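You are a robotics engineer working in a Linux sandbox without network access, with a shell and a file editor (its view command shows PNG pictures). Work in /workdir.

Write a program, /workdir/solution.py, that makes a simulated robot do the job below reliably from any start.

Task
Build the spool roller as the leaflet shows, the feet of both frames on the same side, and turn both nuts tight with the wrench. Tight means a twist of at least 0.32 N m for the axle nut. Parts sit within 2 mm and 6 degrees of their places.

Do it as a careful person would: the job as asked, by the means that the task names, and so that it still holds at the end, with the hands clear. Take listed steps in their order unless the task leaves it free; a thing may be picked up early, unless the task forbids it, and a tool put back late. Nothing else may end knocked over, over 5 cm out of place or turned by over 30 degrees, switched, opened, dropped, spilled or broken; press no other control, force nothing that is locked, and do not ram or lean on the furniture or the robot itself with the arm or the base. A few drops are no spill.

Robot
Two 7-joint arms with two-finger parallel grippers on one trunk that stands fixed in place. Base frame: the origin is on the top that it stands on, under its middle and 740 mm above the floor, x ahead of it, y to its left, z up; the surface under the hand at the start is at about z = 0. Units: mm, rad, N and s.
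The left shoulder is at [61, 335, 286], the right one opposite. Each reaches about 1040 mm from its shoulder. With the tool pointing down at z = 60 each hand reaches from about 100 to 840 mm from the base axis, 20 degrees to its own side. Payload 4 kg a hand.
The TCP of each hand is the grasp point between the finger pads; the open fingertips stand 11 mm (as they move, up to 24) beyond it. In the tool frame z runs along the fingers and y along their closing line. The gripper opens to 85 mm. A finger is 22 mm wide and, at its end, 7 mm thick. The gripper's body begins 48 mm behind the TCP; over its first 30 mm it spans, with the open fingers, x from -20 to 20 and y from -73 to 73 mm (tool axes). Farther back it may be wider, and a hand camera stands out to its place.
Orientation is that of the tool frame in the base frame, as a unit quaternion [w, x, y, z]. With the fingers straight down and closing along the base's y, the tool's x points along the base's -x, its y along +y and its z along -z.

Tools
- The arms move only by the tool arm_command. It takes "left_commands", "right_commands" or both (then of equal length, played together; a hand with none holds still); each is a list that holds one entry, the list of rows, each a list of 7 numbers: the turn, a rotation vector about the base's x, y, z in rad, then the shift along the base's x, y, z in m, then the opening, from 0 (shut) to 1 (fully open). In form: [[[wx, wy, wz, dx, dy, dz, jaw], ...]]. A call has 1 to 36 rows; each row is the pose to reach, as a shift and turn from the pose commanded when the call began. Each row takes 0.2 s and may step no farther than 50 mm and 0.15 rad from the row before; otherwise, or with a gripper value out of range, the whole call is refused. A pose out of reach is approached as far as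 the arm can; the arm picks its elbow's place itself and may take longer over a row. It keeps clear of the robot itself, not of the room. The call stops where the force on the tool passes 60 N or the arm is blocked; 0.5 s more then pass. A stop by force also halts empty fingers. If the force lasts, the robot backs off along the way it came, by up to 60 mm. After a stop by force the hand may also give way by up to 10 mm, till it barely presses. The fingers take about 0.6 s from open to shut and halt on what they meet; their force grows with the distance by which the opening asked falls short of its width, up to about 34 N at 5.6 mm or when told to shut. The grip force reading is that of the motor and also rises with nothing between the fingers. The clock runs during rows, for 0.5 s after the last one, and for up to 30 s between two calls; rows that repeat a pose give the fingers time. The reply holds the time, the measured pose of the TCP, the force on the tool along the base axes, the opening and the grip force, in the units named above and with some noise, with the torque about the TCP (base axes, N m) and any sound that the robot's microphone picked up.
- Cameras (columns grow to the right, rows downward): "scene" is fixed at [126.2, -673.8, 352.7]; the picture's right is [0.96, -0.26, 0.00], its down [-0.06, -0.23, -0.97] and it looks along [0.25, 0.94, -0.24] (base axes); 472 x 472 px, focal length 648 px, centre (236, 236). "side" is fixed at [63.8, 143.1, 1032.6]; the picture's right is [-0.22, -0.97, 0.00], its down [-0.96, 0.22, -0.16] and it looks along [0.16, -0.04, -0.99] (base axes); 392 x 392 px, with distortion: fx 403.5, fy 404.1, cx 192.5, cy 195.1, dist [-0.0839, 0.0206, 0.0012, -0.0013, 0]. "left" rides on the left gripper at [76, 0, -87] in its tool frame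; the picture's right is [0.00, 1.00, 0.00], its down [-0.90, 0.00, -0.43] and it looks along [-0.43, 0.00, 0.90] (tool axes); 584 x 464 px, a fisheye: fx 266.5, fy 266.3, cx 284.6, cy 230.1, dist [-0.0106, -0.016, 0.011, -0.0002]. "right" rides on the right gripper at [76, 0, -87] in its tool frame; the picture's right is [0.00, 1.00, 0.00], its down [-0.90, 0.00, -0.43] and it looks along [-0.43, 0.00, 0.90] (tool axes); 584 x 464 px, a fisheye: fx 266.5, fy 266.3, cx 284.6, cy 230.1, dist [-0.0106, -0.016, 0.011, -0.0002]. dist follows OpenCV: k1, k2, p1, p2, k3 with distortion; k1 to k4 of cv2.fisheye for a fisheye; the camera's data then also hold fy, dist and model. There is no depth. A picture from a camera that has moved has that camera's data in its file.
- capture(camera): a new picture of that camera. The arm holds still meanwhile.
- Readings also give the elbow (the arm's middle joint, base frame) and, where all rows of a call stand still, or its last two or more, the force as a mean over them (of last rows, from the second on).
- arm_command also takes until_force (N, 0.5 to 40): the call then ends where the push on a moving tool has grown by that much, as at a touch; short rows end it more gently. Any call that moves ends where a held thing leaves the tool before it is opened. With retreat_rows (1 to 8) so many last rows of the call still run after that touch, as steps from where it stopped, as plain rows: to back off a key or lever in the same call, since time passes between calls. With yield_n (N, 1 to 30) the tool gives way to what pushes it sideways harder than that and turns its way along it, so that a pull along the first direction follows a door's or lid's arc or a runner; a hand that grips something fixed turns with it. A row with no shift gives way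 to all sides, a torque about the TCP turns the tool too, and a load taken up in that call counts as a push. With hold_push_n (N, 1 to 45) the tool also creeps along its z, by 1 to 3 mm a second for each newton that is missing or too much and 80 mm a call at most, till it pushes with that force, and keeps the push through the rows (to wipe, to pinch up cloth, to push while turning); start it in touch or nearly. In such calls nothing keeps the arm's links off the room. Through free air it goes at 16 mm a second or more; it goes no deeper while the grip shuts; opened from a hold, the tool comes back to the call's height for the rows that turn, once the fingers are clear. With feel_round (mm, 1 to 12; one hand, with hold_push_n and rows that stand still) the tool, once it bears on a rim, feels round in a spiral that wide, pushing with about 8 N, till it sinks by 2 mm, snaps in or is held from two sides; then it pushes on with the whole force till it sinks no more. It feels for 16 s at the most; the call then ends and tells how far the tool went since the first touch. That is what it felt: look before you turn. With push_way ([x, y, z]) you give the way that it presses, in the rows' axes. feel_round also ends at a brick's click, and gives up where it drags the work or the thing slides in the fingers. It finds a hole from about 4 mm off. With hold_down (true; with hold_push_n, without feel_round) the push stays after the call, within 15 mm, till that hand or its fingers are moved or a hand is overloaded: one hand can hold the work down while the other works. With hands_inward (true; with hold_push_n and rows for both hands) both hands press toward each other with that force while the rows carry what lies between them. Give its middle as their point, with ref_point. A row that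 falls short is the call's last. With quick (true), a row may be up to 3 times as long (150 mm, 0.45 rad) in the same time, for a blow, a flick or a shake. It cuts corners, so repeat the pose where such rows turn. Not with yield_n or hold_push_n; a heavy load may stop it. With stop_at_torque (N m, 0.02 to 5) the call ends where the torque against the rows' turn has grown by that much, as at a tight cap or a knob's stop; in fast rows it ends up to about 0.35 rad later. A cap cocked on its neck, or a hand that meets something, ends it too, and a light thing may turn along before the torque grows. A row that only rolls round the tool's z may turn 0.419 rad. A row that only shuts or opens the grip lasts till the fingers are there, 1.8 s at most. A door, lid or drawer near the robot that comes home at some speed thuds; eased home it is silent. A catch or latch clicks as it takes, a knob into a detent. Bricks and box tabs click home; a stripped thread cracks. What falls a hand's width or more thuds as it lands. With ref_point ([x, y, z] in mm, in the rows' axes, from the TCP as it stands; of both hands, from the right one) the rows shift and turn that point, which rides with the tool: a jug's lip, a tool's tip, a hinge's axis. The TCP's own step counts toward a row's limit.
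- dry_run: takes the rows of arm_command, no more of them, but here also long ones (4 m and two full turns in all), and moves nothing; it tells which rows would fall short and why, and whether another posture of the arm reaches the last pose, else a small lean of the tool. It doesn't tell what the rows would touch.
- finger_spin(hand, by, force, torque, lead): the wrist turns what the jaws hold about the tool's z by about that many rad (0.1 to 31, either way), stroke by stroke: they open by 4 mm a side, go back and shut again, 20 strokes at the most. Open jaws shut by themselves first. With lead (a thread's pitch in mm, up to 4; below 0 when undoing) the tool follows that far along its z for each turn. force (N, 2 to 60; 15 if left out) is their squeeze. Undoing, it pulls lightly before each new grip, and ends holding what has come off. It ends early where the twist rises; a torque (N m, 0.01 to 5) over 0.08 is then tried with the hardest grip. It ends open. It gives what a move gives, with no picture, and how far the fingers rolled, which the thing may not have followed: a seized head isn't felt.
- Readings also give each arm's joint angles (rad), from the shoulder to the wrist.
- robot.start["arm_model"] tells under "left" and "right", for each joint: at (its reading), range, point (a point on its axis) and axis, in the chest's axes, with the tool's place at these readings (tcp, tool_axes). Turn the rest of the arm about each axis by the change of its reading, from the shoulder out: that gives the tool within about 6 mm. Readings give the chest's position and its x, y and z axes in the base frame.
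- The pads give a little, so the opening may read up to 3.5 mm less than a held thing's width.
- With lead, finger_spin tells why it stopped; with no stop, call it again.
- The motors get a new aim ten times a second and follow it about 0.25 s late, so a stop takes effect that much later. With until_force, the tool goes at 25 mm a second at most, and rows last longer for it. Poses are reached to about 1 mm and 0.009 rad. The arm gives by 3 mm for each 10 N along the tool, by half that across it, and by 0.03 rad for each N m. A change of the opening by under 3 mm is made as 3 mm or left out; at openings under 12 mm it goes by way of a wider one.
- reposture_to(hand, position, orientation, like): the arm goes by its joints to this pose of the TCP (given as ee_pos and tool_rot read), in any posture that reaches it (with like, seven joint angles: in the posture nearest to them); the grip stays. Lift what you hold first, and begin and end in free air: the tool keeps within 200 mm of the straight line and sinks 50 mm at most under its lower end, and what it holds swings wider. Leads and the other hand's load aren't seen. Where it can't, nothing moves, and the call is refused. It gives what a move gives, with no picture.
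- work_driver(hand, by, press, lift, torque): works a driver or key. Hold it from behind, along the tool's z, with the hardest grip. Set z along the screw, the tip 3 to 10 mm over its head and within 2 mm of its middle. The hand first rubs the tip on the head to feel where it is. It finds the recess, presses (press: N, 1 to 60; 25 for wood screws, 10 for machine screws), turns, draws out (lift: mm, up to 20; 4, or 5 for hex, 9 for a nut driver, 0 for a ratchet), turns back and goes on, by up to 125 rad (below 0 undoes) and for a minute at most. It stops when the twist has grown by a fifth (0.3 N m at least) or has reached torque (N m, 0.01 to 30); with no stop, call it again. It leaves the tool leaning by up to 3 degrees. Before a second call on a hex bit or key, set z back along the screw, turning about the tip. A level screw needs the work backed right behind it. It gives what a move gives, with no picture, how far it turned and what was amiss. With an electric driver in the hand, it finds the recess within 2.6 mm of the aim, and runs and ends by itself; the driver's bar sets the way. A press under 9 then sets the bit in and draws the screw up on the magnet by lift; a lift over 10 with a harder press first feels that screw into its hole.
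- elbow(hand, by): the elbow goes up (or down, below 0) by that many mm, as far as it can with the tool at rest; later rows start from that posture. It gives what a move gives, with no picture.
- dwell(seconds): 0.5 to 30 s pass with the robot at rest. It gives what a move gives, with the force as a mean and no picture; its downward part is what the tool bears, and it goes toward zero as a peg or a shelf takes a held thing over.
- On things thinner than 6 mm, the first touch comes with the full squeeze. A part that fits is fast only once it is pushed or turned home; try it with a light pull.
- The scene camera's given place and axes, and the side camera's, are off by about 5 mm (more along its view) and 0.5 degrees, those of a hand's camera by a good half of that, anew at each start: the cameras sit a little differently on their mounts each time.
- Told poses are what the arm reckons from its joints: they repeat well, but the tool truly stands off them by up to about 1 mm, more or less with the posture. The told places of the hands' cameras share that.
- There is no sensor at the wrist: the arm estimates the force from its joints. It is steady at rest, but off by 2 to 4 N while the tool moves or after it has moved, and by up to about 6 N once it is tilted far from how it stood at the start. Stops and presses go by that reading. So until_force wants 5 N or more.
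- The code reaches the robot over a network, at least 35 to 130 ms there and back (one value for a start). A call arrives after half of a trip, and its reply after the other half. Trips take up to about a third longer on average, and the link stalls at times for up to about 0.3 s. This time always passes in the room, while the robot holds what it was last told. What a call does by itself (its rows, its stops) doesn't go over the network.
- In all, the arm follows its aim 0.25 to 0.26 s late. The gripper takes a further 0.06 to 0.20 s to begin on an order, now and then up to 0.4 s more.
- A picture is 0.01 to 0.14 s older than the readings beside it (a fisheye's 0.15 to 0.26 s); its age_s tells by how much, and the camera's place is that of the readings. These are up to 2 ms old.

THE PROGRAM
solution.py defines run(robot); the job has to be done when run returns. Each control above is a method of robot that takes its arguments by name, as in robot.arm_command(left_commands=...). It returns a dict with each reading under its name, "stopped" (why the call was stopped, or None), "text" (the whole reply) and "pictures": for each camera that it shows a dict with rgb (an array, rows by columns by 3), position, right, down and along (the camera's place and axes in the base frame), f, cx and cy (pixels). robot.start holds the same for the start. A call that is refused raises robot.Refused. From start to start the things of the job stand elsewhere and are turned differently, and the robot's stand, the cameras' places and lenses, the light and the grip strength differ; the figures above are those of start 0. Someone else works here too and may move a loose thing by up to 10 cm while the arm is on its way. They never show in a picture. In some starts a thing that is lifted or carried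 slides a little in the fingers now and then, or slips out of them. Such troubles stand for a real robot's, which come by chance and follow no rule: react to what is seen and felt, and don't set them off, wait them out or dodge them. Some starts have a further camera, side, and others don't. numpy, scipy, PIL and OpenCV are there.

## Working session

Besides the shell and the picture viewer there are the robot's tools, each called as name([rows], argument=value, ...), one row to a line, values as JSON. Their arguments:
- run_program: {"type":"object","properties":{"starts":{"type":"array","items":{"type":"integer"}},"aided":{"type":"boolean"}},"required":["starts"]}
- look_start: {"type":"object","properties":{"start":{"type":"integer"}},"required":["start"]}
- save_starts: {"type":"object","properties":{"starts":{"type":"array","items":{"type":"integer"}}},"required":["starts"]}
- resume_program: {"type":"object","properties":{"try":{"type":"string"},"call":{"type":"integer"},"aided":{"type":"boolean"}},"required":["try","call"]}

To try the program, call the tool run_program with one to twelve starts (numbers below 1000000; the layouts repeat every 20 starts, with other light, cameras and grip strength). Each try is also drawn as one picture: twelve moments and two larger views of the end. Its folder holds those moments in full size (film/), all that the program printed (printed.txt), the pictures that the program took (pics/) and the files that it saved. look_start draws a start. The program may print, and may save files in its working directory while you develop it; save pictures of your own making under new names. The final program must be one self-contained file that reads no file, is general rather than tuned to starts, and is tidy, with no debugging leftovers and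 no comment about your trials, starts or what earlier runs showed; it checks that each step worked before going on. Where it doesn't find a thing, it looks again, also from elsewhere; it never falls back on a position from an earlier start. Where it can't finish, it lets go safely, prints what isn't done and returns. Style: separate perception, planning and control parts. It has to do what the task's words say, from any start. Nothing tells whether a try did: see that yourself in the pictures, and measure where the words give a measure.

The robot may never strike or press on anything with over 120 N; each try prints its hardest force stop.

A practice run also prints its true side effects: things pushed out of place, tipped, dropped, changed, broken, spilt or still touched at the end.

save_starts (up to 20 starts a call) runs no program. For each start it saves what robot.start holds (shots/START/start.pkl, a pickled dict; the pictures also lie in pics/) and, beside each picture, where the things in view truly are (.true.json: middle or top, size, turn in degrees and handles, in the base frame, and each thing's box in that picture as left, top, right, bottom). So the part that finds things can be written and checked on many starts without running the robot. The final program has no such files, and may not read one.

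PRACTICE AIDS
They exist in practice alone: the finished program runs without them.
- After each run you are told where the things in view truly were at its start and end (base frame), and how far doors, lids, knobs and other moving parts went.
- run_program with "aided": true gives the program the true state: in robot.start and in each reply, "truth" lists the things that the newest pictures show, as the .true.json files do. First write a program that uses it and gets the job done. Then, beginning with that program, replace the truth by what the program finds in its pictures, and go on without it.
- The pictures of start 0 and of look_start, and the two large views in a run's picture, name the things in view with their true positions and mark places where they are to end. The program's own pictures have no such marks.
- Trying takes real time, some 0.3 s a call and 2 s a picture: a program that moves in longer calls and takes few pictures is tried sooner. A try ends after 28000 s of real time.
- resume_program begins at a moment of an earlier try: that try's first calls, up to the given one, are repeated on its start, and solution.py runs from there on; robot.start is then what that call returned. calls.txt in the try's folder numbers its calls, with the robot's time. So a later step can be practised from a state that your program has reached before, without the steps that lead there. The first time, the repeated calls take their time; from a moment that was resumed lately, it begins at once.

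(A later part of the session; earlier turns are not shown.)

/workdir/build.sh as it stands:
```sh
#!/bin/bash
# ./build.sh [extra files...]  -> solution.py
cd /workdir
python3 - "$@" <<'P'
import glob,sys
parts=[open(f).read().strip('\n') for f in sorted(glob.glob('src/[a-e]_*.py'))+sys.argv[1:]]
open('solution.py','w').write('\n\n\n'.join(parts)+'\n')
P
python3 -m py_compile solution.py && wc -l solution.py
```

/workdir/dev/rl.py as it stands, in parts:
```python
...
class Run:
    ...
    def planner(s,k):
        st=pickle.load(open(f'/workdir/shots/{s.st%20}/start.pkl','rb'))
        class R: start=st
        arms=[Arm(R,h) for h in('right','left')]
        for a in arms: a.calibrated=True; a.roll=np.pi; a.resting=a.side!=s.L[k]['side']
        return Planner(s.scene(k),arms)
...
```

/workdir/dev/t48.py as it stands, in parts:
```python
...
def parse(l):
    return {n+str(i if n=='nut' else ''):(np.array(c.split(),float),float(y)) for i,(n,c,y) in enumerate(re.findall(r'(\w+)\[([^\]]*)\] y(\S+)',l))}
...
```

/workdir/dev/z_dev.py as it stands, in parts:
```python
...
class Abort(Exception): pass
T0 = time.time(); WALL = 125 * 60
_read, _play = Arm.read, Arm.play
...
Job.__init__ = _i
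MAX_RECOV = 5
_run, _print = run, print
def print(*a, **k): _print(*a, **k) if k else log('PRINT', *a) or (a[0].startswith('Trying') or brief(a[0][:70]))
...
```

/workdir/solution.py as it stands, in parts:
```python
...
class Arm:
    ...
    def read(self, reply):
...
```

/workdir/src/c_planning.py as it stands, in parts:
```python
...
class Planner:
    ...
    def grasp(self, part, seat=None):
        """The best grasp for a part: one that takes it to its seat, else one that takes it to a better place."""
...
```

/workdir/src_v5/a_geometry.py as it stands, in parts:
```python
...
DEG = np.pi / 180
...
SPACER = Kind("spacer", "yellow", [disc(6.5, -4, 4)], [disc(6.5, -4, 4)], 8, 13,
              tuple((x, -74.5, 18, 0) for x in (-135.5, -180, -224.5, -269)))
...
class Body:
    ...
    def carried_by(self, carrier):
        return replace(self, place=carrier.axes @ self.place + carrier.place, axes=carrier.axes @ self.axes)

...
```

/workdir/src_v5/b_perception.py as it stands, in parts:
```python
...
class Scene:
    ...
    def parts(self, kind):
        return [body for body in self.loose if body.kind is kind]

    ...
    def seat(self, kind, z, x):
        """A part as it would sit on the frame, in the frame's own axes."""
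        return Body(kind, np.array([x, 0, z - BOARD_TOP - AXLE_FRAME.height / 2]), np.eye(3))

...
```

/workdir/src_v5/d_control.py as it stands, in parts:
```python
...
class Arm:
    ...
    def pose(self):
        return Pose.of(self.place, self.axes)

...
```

```bash
cd /workdir && grep -n "part spacer" runs/016_start176/log.txt runs/016_start185/log.txt | cut -c1-160; grep -n "MOVED" -r runs/01[0-6]*/printed.txt -o | wc -l; for f in runs/01[0-6]*/log.txt; do grep -H "look_again" $f | awk '{ if ($NF+0>6 || $0 ~ /None/) print }' | cut -c1-200; done; sed -n 1,200p dev/mock.py
```

```text
runs/016_start176/log.txt:51:  49.4 part spacer [176.72 -78.05  18.14] up s0.89 truth-est [ 0.28  0.05 -0.14] tilt 0
runs/016_start176/log.txt:52:  49.4 part spacer [ 180.64 -129.19   18.13] up s0.89 truth-est [ 0.36  0.19 -0.13] tilt 0
runs/016_start176/log.txt:53:  49.4 part spacer [180.66 -37.21  18.16] up s0.88 truth-est [ 0.34  0.21 -0.16] tilt 0
runs/016_start176/log.txt:54:  49.4 part spacer [118.96 230.66   4.08] up s0.81 truth-est [ 1.04 -0.66 -0.08] tilt 180
runs/016_start185/log.txt:51:  49.9 part spacer [254.52 256.71  18.15] up s0.83 truth-est [ 0.48  0.29 -0.15] tilt 0
runs/016_start185/log.txt:52:  49.9 part spacer [230.37 -78.4   18.19] up s0.82 truth-est [ 0.63  0.4  -0.19] tilt 0
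runs/016_start185/log.txt:53:  49.9 part spacer [240.29 -28.45  18.18] up s0.81 truth-est [ 0.71  0.45 -0.18] tilt 0
runs/016_start185/log.txt:54:  49.9 part spacer [174.58 -98.36   4.16] up s0.79 truth-est [ 0.42  0.36 -0.16] tilt 180
20
runs/011_start144/log.txt: 371.1 look_again roller [379.53 100.41  47.83] up s0.85 truth-est [-0.53  0.59  0.17] tilt 0 moved 15.0
runs/011_start144/log.txt: 599.3 look_again None None
runs/011_start145/log.txt: 996.7 look_again None None
runs/011_start145/log.txt:1055.8 look_again None None
runs/011_start145/log.txt:1060.9 look_again None None
runs/011_start145/log.txt:1100.4 look_again None None
runs/011_start145/log.txt:1134.1 look_again None None
runs/011_start145/log.txt:1139.3 look_again None None
runs/011_start145/log.txt:1204.6 look_again None None
runs/011_start145/log.txt:1324.2 look_again None None
runs/011_start145/log.txt:1460.4 look_again None None
runs/011_start145/log.txt:1525.4 look_again None None
runs/011_start145/log.txt:1589.8 look_again None None
runs/011_start145/log.txt:1740.7 look_again None None
runs/011_start149/log.txt: 231.4 look_again None None
runs/011_start150/log.txt: 767.4 look_again None None
runs/013_start167/log.txt: 355.8 look_again roller [308.67 242.93  35.2 ] lying s0.65 truth-est [-2.67 -0.93 -3.2 ] tilt 90 moved 6.3
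runs/013_start172/log.txt:1144.9 look_again spanner [ 242.97 -207.9    18.72] up s0.73 truth-est [ 0.33  0.52 -0.72] tilt 1 moved 6.5
runs/013_start173/log.txt: 304.7 look_again None None
runs/013_start174/log.txt: 417.5 look_again spacer [410.04 208.06  18.  ] up s0.72 truth-est [-0.04 -0.06  0.  ] tilt 0 moved 8.2
"""kinematic mock with flat rendering, for logic tests"""
from ds import *
import time,traceback
S=globals(); src(S,'a-e'); DRIFT=0
KN={'axle spacer':SPACER,'flanged roller':ROLLER}
COL={'board':(205,170,120),'axle frame':(60,190,180),'side frame':(60,90,220),'spacer':(225,205,50),'roller':(240,130,30),'bearing':(140,140,145),'nut':(150,150,158),'spanner':(150,150,158)}
def layout(s,rng):
    th={}
    for f in glob.glob(f'/workdir/shots/{s}/pics/*.true.json'):
        for t in json.load(open(f))['things']: th[(t['name'],tuple(t.get('centre',[0])))]=t
    if s<12 and os.path.exists(f'/workdir/runs/008_start{100+s}/truth.pkl'):
        for t in views008(S,100+s)[2]:
            if not any(k[0]==t['name'] and apart(k[1],t['centre'])<5 for k in th): th[(t['name'],tuple(t['centre']))]=t
    T=list(th.values()); af=[t for t in T if t['name']=='axle frame'][0]; yaw=af['yaw']*DEG
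    c=np.array(af['centre'])+turn_z(yaw)@[0,9,0]; sc=Scene()
    sc.board=Body(BOARD,at_height(c,7),turn_z(yaw)); sc.frame=Body(AXLE_FRAME,at_height(c,18),turn_z(yaw))
    for k in (BEARING,NUT,SIDE_FRAME,SPANNER): sc.loose+=[sc.holder(k,h) for h in k.holders]
    for t in T:
        if t['name'] in KN:
            k=KN[t['name']]; p=np.array(t['centre']); A=np.eye(3)
            if abs(t['tilt']-90)<45:
                A=turn_z((t['yaw']+(90 if k is SPACER else 0))*DEG)@turn_y(t['tilt']*DEG)
                if k is SPACER: p[2]=6.5 if p[2]<10 else 20.5
            sc.loose.append(Body(k,p,A))
    while len(sc.parts(SPACER))<4: sc.loose.append(Body(SPACER,at_height(sc.board.to_world([-307,88,0]),4),np.eye(3)))
    lf=[t for t in T if 'leaflet' in t['name']]
    if lf: a=lf[0]['yaw']*DEG; back=way(a+np.pi/2); sc.leaflet=Slope(at_height(lf[0]['centre'],0)-back*(96.5-0),back,1.73,210)
    else: back=way(yaw+np.pi/2); sc.leaflet=Slope(at_height(c,0)+150*back,back,1.73,210)
    for r in sc.parts(ROLLER):
        if not r.upright:
            d=max((r.corners()-sc.leaflet.foot)@back-r.corners()[:,2]/1.73)
            if d>0: sc.leaflet.foot=sc.leaflet.foot+back*d
    return sc
class Mock:
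    class Refused(Exception): pass
    def __init__(s,n,seed=0,chaos=0):
        s.rng=np.random.default_rng(seed); s.sc=layout(n,s.rng); st=pickle.load(open(f'/workdir/shots/{n}/start.pkl','rb')); s.chaos=chaos
        s.t=0; s.calls=0; s.pics=0; s.H={}; s.on={0:[],1:[]}; s.tight={}; s.warned=set(); s.turned={}
        for h in('left','right'):
            R=Rotation.from_quat(np.roll(st[h+'_tool_rot'],-1)).as_matrix()
            s.H[h]=dict(p=np.array(st[h+'_ee_pos']),R=R,w=85.,held=None,limb=Limb(st['arm_model'][h],st['chest position']),tq=0.)
        s.pic={h:dict(st['pictures'][h]) for h in s.H}; s.start=dict(st); s.start.update(s.reply()); s.start['pictures']={h:s.shot(h,False) for h in s.H}
    def pose(s,h): d=s.H[h]; return Pose(d['p'],heading(d['R'][:,1])-np.pi/2,np.arctan2(d['R'][2,0],-d['R'][2,2]))
    def reply(s,stopped=None):
        r={'stopped':stopped,'t':round(s.t,1),'text':''}
        for h,d in s.H.items():
            j=(d['limb'].roll(s.pose(h))-np.pi)*(1 if h=='right' else -1)
            r.update({h+'_ee_pos':d['p']+s.rng.normal(0,.1,3),h+'_tool_rot':np.roll(Rotation.from_matrix(d['R']).as_quat(),1).round(3),h+'_gripper_width':d['w'],h+'_wrist_force':[0,0,0],h+'_wrist_torque':[0,0,d['tq']],h+'_joint angles':[heading(d['limb'].span(s.pose(h)))*(1 if h=='right' else -1)]+[0]*5+[j],h+'_finger_force':0})
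        return r
    def warn(s,m):
        if m[:14] not in s.warned: print('   !!',m,'t',round(s.t))
        s.warned.add(m[:14])
    def axle(s,p):
        for i,x in enumerate(AXLE_X):
            if apart(s.sc.frame.to_world([x,0,0]),p)<1.6: return i
    def stack(s,i,b):
        L=[o for o in s.on[i] if o is not b]; n=len(L); return STEPS[n][1]
    def rest_z(s,b):
        if b.kind is SIDE_FRAME and s.axle(b.to_world([50,0,0])) is not None: return 112
        i=s.axle(b.place)
        if b.kind is SPANNER and any(apart(s.sc.frame.to_world([x,0,0]),b.place)<20 for x in AXLE_X): return 119
        if i is not None and b.kind is NUT: return 127.25-1.25*s.turned.get(i,0)/6.283
        if i is None and b.kind is NUT and b.place[2]>120 and any(apart(s.sc.frame.to_world([x,0,0]),b.place)<9 for x in AXLE_X): return 129.25
        if i is not None: return s.stack(i,b)
        if b.kind is SPANNER and apart(b.place,s.sc.holder(SPANNER,SPANNER.holders[0]).place)<3: return 28
        if any(apart(s.sc.frame.to_world([x,0,0]),b.place)<9 for x in AXLE_X) and b.place[2]>120: return 126+b.kind.height/2
        if any(apart(s.sc.holder(b.kind,h).place,b.place)<2 for h in b.kind.holders): return b.kind.holders[0][2]
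        return b.place[2]-b.corners()[:,2].min()+(14 if beyond_board(s.sc.board,b.place)<1.5 else 0)
    def drop(s,b,far=0):
        if far:
            R=Relief(s.sc,[],without=b); sp=[p for p,r in R.free_spots(20 if b.kind in(SPACER,NUT,BEARING) else 42) if apart(p,b.place)<far]
            if not sp: return
            b.place=at_height(sp[s.rng.integers(len(sp))],50)
        if abs(b.axes[2,2])>0.75: b.axes=turn_z(b.yaw)
        i=s.axle(b.place); ax=[0,1] if b.kind is SIDE_FRAME and s.rest_z(b)==112 else [] if i is None or b.kind is SPANNER else [i]
        for k in ax:
            if b not in s.on[k]: s.on[k].append(b)
        if ax and b.kind is not SIDE_FRAME: b.place=at_height(s.sc.frame.to_world([AXLE_X[i],0,0]),b.place[2])
        b.place=at_height(b.place,max(b.place[2],125) if ax and b.kind is BEARING else s.rest_z(b))
    def arm_command(s,until_force=None,stop_at_torque=None,ref_point=None,**k):
        (key,(rows,)),=k.items(); h=key.split('_')[0]; d=s.H[h]; s.calls+=1; s.t+=.6
        if not 1<=len(rows)<=36: raise s.Refused('rows')
        p0,R0=d['p'].copy(),d['R'].copy(); last=np.zeros(6); ref=np.zeros(3) if ref_point is None else np.array(ref_point)
        for r in rows:
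            r=np.array(r); dw=turn_vector(turn(r[:3])@turn(last[:3]).T); ds=np.linalg.norm(r[3:6]-last[3:6])*1000
            roll=np.linalg.norm(np.cross(unit(dw),d['R'][:,2]))<.02 and ds<.01
            if ds>50 or np.linalg.norm(dw)>(.419 if roll else .15) or not 0<=r[6]<=1: raise s.Refused(f'step {ds} {dw}')
            last=r[:6]; s.t+=max(.2,ds/25 if until_force else 0); rho=d['limb'].roll(s.pose(h)); zb=d['p'][2]
            d['p']=p0+ref+r[3:6]*1000-turn(r[:3])@ref; d['R']=turn(r[:3])@R0; P=s.pose(h); q=d['limb'].posture(P)
            if not(245<q[0]<733) or not 10*DEG<q[3]<350*DEG or abs(q[3]-rho)>1: s.warn(f'reach {h} {q} {P}')
            w=r[6]*85; b=d['held']
            if b and w>d['w']: d['held']=None; s.drop(b[0]); b=None
            if not b and w<d['w']:
                for o in s.sc.loose:
                    c=(o.corners()-P.place)@P.axes; m=(abs(c[:,0])<11)&(c[:,2]<finger_reach(20))&(c[:,2]>-12)
                    l=(o.place-P.place)@P.axes
                    if o.kind is SPANNER: l=min(((on_spanner(o,q)-P.place)@P.axes for q in range(40,120,4)),key=lambda l:abs(l[0]))
                    ok=abs(l[1])<8 and abs(l[0])<11 and c[:,2].min()<finger_reach(20)-2 and c[:,2].max()>0 and not(o.kind not in (NUT,) and any(o in v for v in s.on.values()))
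                    if ok:
                        ww={SPANNER:13.2,SIDE_FRAME:18}.get(o.kind,32 if o.kind is ROLLER and not o.upright and np.ptp(c[:,1])<45 else np.ptp(c[:,1]))
                        if w<ww: b=d['held']=(o,o.within(P)); b[1].place[1]=b[1].place[1]-l[1] if o.kind is SPANNER else np.round(l[1]/5)*5*(o.kind is SIDE_FRAME); d['w']=ww; break
            if not b: d['w']=w
            stop=None
            if b:
                o=b[0]; n=b[1].carried_by(P); o.place,o.axes=n.place,n.axes; i=s.axle(o.place)
                if o.kind is NUT and i is not None and o.place[2]<128.5:
                    s.turned[i]=s.turned.get(i,0)-dw[2]
                    if s.turned[i]>38: s.turned[i]=38; stop='torque'
                if o.kind is SPANNER and i is not None and o.place[2]<123:
                    nut=s.on[i][-1]; s.wr=getattr(s,'wr',{}); e=wrap(nut.yaw-o.yaw,FLAT); mv=min(max(e-.045,0),.45+.7*i-s.wr.get(i,0)); s.wr[i]=s.wr.get(i,0)+mv; nut.axes=turn_z(-mv)@nut.axes; d['tq']=(e>.044)*.5*s.wr[i]/(.45+.7*i)+8*max(e-mv-.045,0); s.tight[i]=round(s.wr[i]/(.45+.7*i),2)
                    if abs(wrap(nut.yaw-o.yaw,FLAT))>8*DEG: s.warn('jaw askew %.1f'%(wrap(nut.yaw-o.yaw,FLAT)/DEG))
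                else: d['tq']=0
                z=s.rest_z(o)
                if o.place[2]<z-.01 and d['p'][2]<zb-.01:
                    if until_force: d['p'][2]+=z-o.place[2]; o.place[2]=z; stop='force'
                    elif o.place[2]<z-7: s.warn(f'unguarded {o.kind.name}')
                if s.chaos and o.place[2]>140 and s.rng.random()<s.chaos*.01 and o.kind not in(SIDE_FRAME,SPANNER):
                    print('   ~ slip',o.kind.name); d['held']=None; d['w']=0; s.drop(o,130); return s.reply('slipped')
            else:
                e=P.to_world([-11*(P.tilt>.1),0,finger_reach(d['w'])]); i=s.axle(e)
                if i is not None and d['w']<(24 if s.on[i] and s.on[i][-1].kind is ROLLER else 12) and s.on[i]:
                    o=s.on[i][-1]; low=126 if d['w']<8 else (s.rest_z(o) if o.kind is NUT else s.stack(i,o))+o.kind.height/2
                    if e[2]<low:
                        d['p'][2]+=low-e[2]; e[2]=low; stop='force'
                        if not until_force: s.warn('unguarded push')
                    o.place[2]=min(o.place[2],e[2]-o.kind.height/2)
            if P.place[2]<300:
                f,u=(s.pose(h).to_world(x[::3]) for x in hand_points(round(d['w']),round(d['w']))); pts=np.vstack([f,u])
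                if (s.sc.leaflet.heights(pts,265)>pts[:,2]).any(): s.warn('hits leaflet/table')
                for o in s.sc.bodies():
                    if b and o is b[0] or (o.kind is not BOARD and apart(o.place,P.place)>250): continue
                    l=o.to_local(pts[pts[:,2]<127])
                    for pr in o.kind.solid:
                        if len(l) and (np.max(l@pr.normals.T-pr.offsets,axis=1)<-.7).any(): s.warn(f'hits {o.kind.name} {P}')
            if stop: return s.reply(stop)
        if s.chaos and not d['held'] and 110<d['p'][2]<130 and s.rng.random()<.05*s.chaos:
            o=min(s.sc.loose,key=lambda o:apart(o.place,d['p']))
            if not any(o in v for v in s.on.values()) and o.kind not in(SIDE_FRAME,SPANNER): print('   ~ moved',o.kind.name); s.drop(o,100)
        return s.reply()
    def finger_spin(s,hand,by,force=15,lead=0,torque=None):
        d=s.H[hand]; i=s.axle(d['p']); s.calls+=1; s.t+=by*4
        if i is None or not s.on[i] or s.on[i][-1].kind is not NUT: return s.reply('the grip shut on nothing')
        o=s.on[i][-1]; t=min(by,38-s.turned.get(i,0)); s.turned[i]=s.turned.get(i,0)+t; o.place[2]=s.rest_z(o); d['p'][2]-=t*lead/6.283; d['w']=21.
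        P=s.pose(hand); d['R']=turn_z(1.5-d['limb'].roll(P))@d['R']
        return s.reply('it turns too hard, or the strokes slip' if t<by else None)
    def dwell(s,seconds): s.t+=seconds+.1; s.calls+=1; return s.reply()
    def shot(s,h,draw=True):
        d=s.H[h]; A=np.array([[0,1,0],[-.9033,0,-.429],[-.429,0,.9033]])@d['R'].T
        pic=dict(s.pic[h],position=d['p']+d['R']@CAMERA_PLACE,right=A[0],down=A[1],along=A[2])
        if not draw: return pic
        v=View(pic,d['p'],d['w'],Mount(pic,d['p'],d['R'])); im=np.full((464*2,584*2,3),(150,155,160),np.uint8); jobs=[]
        def add(b,pr,col,bias=0):
            o=pr.outline; n=np.maximum((np.linalg.norm(np.roll(o,-1,0)-o,axis=1)/15).astype(int),1)
            o=np.vstack([a+(c-a)*np.arange(k)[:,None]/k for a,c,k in zip(o,np.roll(o,-1,0),n)])
            W=b.to_world(np.vstack([np.c_[o,o[:,0]*0+z] for z in(pr.low,pr.high)]))
            if (unit(W-v.eye)@v.axes[2]).max()>.3: jobs.append((W[:,2].max()+bias-100*(pr is PLANK),W,col))
        for b in s.sc.bodies():
            for pr in b.kind.solid if b.kind is not SPANNER else b.kind.seen:
                if pr in AXLES:
                    for z in range(4,108,4): add(b,disc(4,z,z+4,pr.outline[:,0].mean()),(130,130,135),-.1)
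                elif b.kind is ROLLER and pr.high-pr.low>50:
                    add(b,pr,(225,120,28))
                else: add(b,pr,(60,60,60) if pr in NEST or pr in FIXTURES else COL[b.kind.name],-3*(pr in NEST))
            if b.kind is BEARING: add(b,b.kind.seen[0],(150,45,50),.01); add(b,b.kind.holes[0],(140,140,145),.02)
            if b.kind is SPANNER: add(b,b.kind.holes[0],COL['board'],.02)
            if b.kind is SPACER and b.upright: add(b,disc(4.2,4,4),(110,95,30),.02)
        for pr in v.hand[0].kind.solid[:6]: add(v.hand[0],pr,(30,30,30),-17 if pr.high>15 else 0)
        for _,W,col in sorted(jobs,key=lambda j:j[0]):
            cv2.fillConvexPoly(im,cv2.convexHull(np.round((v.project(W)*2+.5)*16).astype(np.int32)),col,cv2.LINE_8,4)
        pic['rgb']=cv2.resize(im,(584,464),interpolation=cv2.INTER_AREA); return pic
    def capture(s,camera): s.pics+=1; s.last=s.shot(camera); return {'pictures':{camera:s.last}}
if __name__=='__main__':
    chaos=float(os.environ.get('CHAOS',0))
    for n in [int(a) for a in sys.argv[1:]]:
        m=Mock(n%20,n,chaos); find_leaflet=lambda v,b:replace(m.sc.leaflet,half_width=255); t0=time.time(); print('== layout',n,flush=True)
        _pick=Job.pick; log=[]
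        def pick(self,part,g): log.append(f'{g.arm.side[0]}:{part.kind.name[:4]}{"" if g.direct else "*"}'+(f'/{g.pose.tilt/DEG:.0f}' if g.pose.tilt else '')); os.environ.get('V') and print('   pick',part.kind.name,part.place.round(1),part.axes[:,2].round(2),'true',min(m.sc.parts(part.kind),key=lambda o:apart(o.place,part.place)).place.round(1),'held',g.held.place.round(1),g.held.axes[:,2].round(2),'tilt %.0f w %.1f reach %.1f cost %.1f'%(g.pose.tilt/DEG,g.width,finger_reach(g.width),g.cost),g.stands,g.arm.side); _pick(self,part,g)
        Job.pick=pick
        if 'hooked' not in S:
            hooked=1; _g=Planner.grasp; _h=Scene.height_over; _i=Scene.in_hand
            def g_(self,part,seat=None):
                try: return _g(self,part,seat)
                except Trouble: print('   fail',part.kind.name,part.place,part.axes[:,2],min(m.sc.parts(part.kind),key=lambda o:apart(o.place,part.place)).place); raise
            def h_(self,seat,view): h=_h(self,seat,view); log.append('h-' if h is None else 'h%.1f'%h); return h
            def i_(self,held,view):
                r=held; t=[d['held'][1] for d in m.H.values() if d['held']][0]; e=np.linalg.norm((held.place-t.place)[:2]); e>.8 and len(log)<150 and log.append('i%.1f'%e); return r
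            Planner.grasp=g_; Scene.height_over=h_; Scene.in_hand=i_
        try: run(m)
        except SystemExit: pass
        except Exception: traceback.print_exc()
        Job.pick=_pick
        if hasattr(m,'last'): cv2.imwrite('/workdir/pics/mock.png',m.last['rgb'][...,::-1])
        print('  ',' '.join(log)); print('   t %.0f calls %d pics %d cpu %.0f'%(m.t,m.calls,m.pics,time.time()-t0),[[round(b.place[2]) for b in v] for v in m.on.values()],m.tight,flush=True)
```

```bash
cd /workdir && for n in 0 4 5 6 9 16; do for d in $(ls -d runs/01[0-6]_start* ); do s=${d##*start}; s=${s%%_*}; if [ $((s%20)) = $n ] && [ -f $d/log.txt ]; then echo -n "$n $s "; grep -m1 "refit True" $d/log.txt | cut -c1-110; fi; done; done; cd dev; cat > t62.py <<'E'
from rl import *
R=Run('016_start176'); k=len(R.L)-1
pl=R.planner(k); sc=pl.scene
part=sc.parts(SPACER)[0]; seat=sc.seat(SPACER,104,50).carried_by(sc.frame)
print('   y:',*['%5d'%y for y in range(150,361,30)])
for x in range(60,151,10):
    row=[]
    for y in range(150,361,30):
        part.place=np.array([x,y,4.])
        try: g=pl.grasp(part,seat); row.append('%s%4.0f'%(g.arm.side[0] if g.direct else g.arm.side[0].upper(),g.pose.tilt/DEG))
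        except Trouble: row.append('    -')
    print('%5d'%x,*row,flush=True)
E
python3 t62.py
```

```text
0 0 0 20 0 140   70.7 refit True axle frame [304.81 109.71  17.67] up s0.85 truth-est [0.19 0.29 0.33] tilt 0 yaw -89.99
0 160   70.3 refit True axle frame [304.98 110.66  18.02] up s0.85 truth-est [ 0.02 -0.63 -0.02] tilt 0 yaw -89.83
0 180   69.8 refit True axle frame [304.94 110.06  18.31] up s0.87 truth-est [ 0.06 -0.04 -0.31] tilt 0 yaw -89.92
4 144   65.5 refit True axle frame [304.31 -90.27  18.36] up s0.94 truth-est [ 0.69  0.25 -0.36] tilt 0 yaw -90.11
4 164   66.8 refit True axle frame [304.52 -88.89  18.17] up s0.92 truth-est [ 0.48 -1.1  -0.17] tilt 0 yaw -89.98
4 184   67.5 refit True axle frame [304.44 -89.58  17.74] up s0.92 truth-est [ 0.56 -0.42  0.26] tilt 0 yaw -90.02
5 145   69.2 refit True axle frame [304.72  10.33  18.19] up s0.86 truth-est [ 0.28 -0.31 -0.19] tilt 0 yaw -89.90
5 165   68.5 refit True axle frame [304.28   9.33  18.32] up s0.92 truth-est [ 0.72  0.66 -0.32] tilt 0 yaw -90.09
5 165 5 185   69.0 refit True axle frame [304.14   9.64  17.8 ] up s0.87 truth-est [0.86 0.36 0.2 ] tilt 0 yaw -89.99
6 146   79.3 refit True axle frame [254.59 -89.57  17.96] up s0.87 truth-est [ 0.41 -0.41  0.04] tilt 0 yaw -89.88
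6 166 6 166 6 186   78.8 refit True axle frame [254.83 -90.46  18.05] up s0.90 truth-est [ 0.17  0.44 -0.05] tilt 0 yaw -90.08
9 149   70.0 refit True axle frame [303.68 -90.84  18.31] up s0.93 truth-est [ 1.32  0.83 -0.31] tilt 0 yaw -90.05
9 169   67.7 refit True axle frame [304.69 -90.16  18.31] up s0.93 truth-est [ 0.31  0.14 -0.31] tilt 0 yaw -90.11
16 156   70.7 refit True axle frame [255.04 -40.28  17.88] up s0.93 truth-est [-0.04  0.27  0.12] tilt 0 yaw -90.09
16 176   68.9 refit True axle frame [254.52 -39.95  18.25] up s0.94 truth-est [ 0.48 -0.06 -0.25] tilt 0 yaw -90.05
   y:   150   180   210   240   270   300   330   360
   60     -     -     -     -     -     -     -     -
   70     -     -     -     -     -     -     -     -
   80     -     -     -     -     -     -     -     -
   90     -     -     -     -     -     -     -     -
  100 r -24 r -32     -     -     -     -     -     -
  110 r -16 r -24 r -24 r -32     -     -     -     -
  120 r -16 r -16 r -24 r -24 r -24 r -32     -     -
  130 r  -8 r -16 r -16 r -24 r -24 r -24 r -24     -
  140     -     -     -     - r -24 r -16 r -24 r -24
  150     -     -     -     -     - r -16 r -16 r -16
```

```bash
cd /workdir/dev && (python3 mock.py 16 | cut -c1-400 > /tmp/m1.txt & python3 mock.py 5 | cut -c1-400 > /tmp/m2.txt; wait; cat /tmp/m1.txt /tmp/m2.txt)
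```

```text
== layout 16
The spool roller is built and both nuts are tight.
   r:spac h-0.1 r:spac h0.2 r:bear h91.7 r:bear h91.4 l:roll h0.7 l:roll h0.7 l:bear/-8 h28.8 r:bear h29.1 r:spac/-8 r:spac/-24 r:side h1.0 l:nut l:nut l:span
   t 1113 calls 550 pics 106 cpu 97 [[26, 34, 65, 96, 104, 112, 120], [26, 34, 65, 96, 104, 112, 120]] {0: np.float64(1.0), 1: np.float64(1.0)}
== layout 5
The spool roller is built and both nuts are tight.
   r:spac h0.1 r:spac h0.0 r:bear h91.6 r:bear h91.2 r:roll* r:roll*/48 r:roll h0.9 r:roll h0.5 r:bear h28.8 r:bear h28.7 r:spac r:spac/-8 r:side h0.9 r:nut r:nut l:span
   t 1144 calls 571 pics 109 cpu 109 [[26, 34, 65, 96, 104, 112, 120], [26, 34, 65, 96, 104, 112, 120]] {0: np.float64(1.0), 1: np.float64(1.0)}
```

```bash
cd /workdir && sed -i 's/^MAX_RECOV = 5/MAX_RECOV = 9/; s/WALL = 125 \* 60/WALL = 150 * 60/' dev/z_dev.py && ./build.sh dev/z_dev.py && rm -rf src_v6 && cp -r src src_v6 && python3 -c "import ast;ast.parse(open('solution.py').read())"
```

```text
2248 solution.py
```

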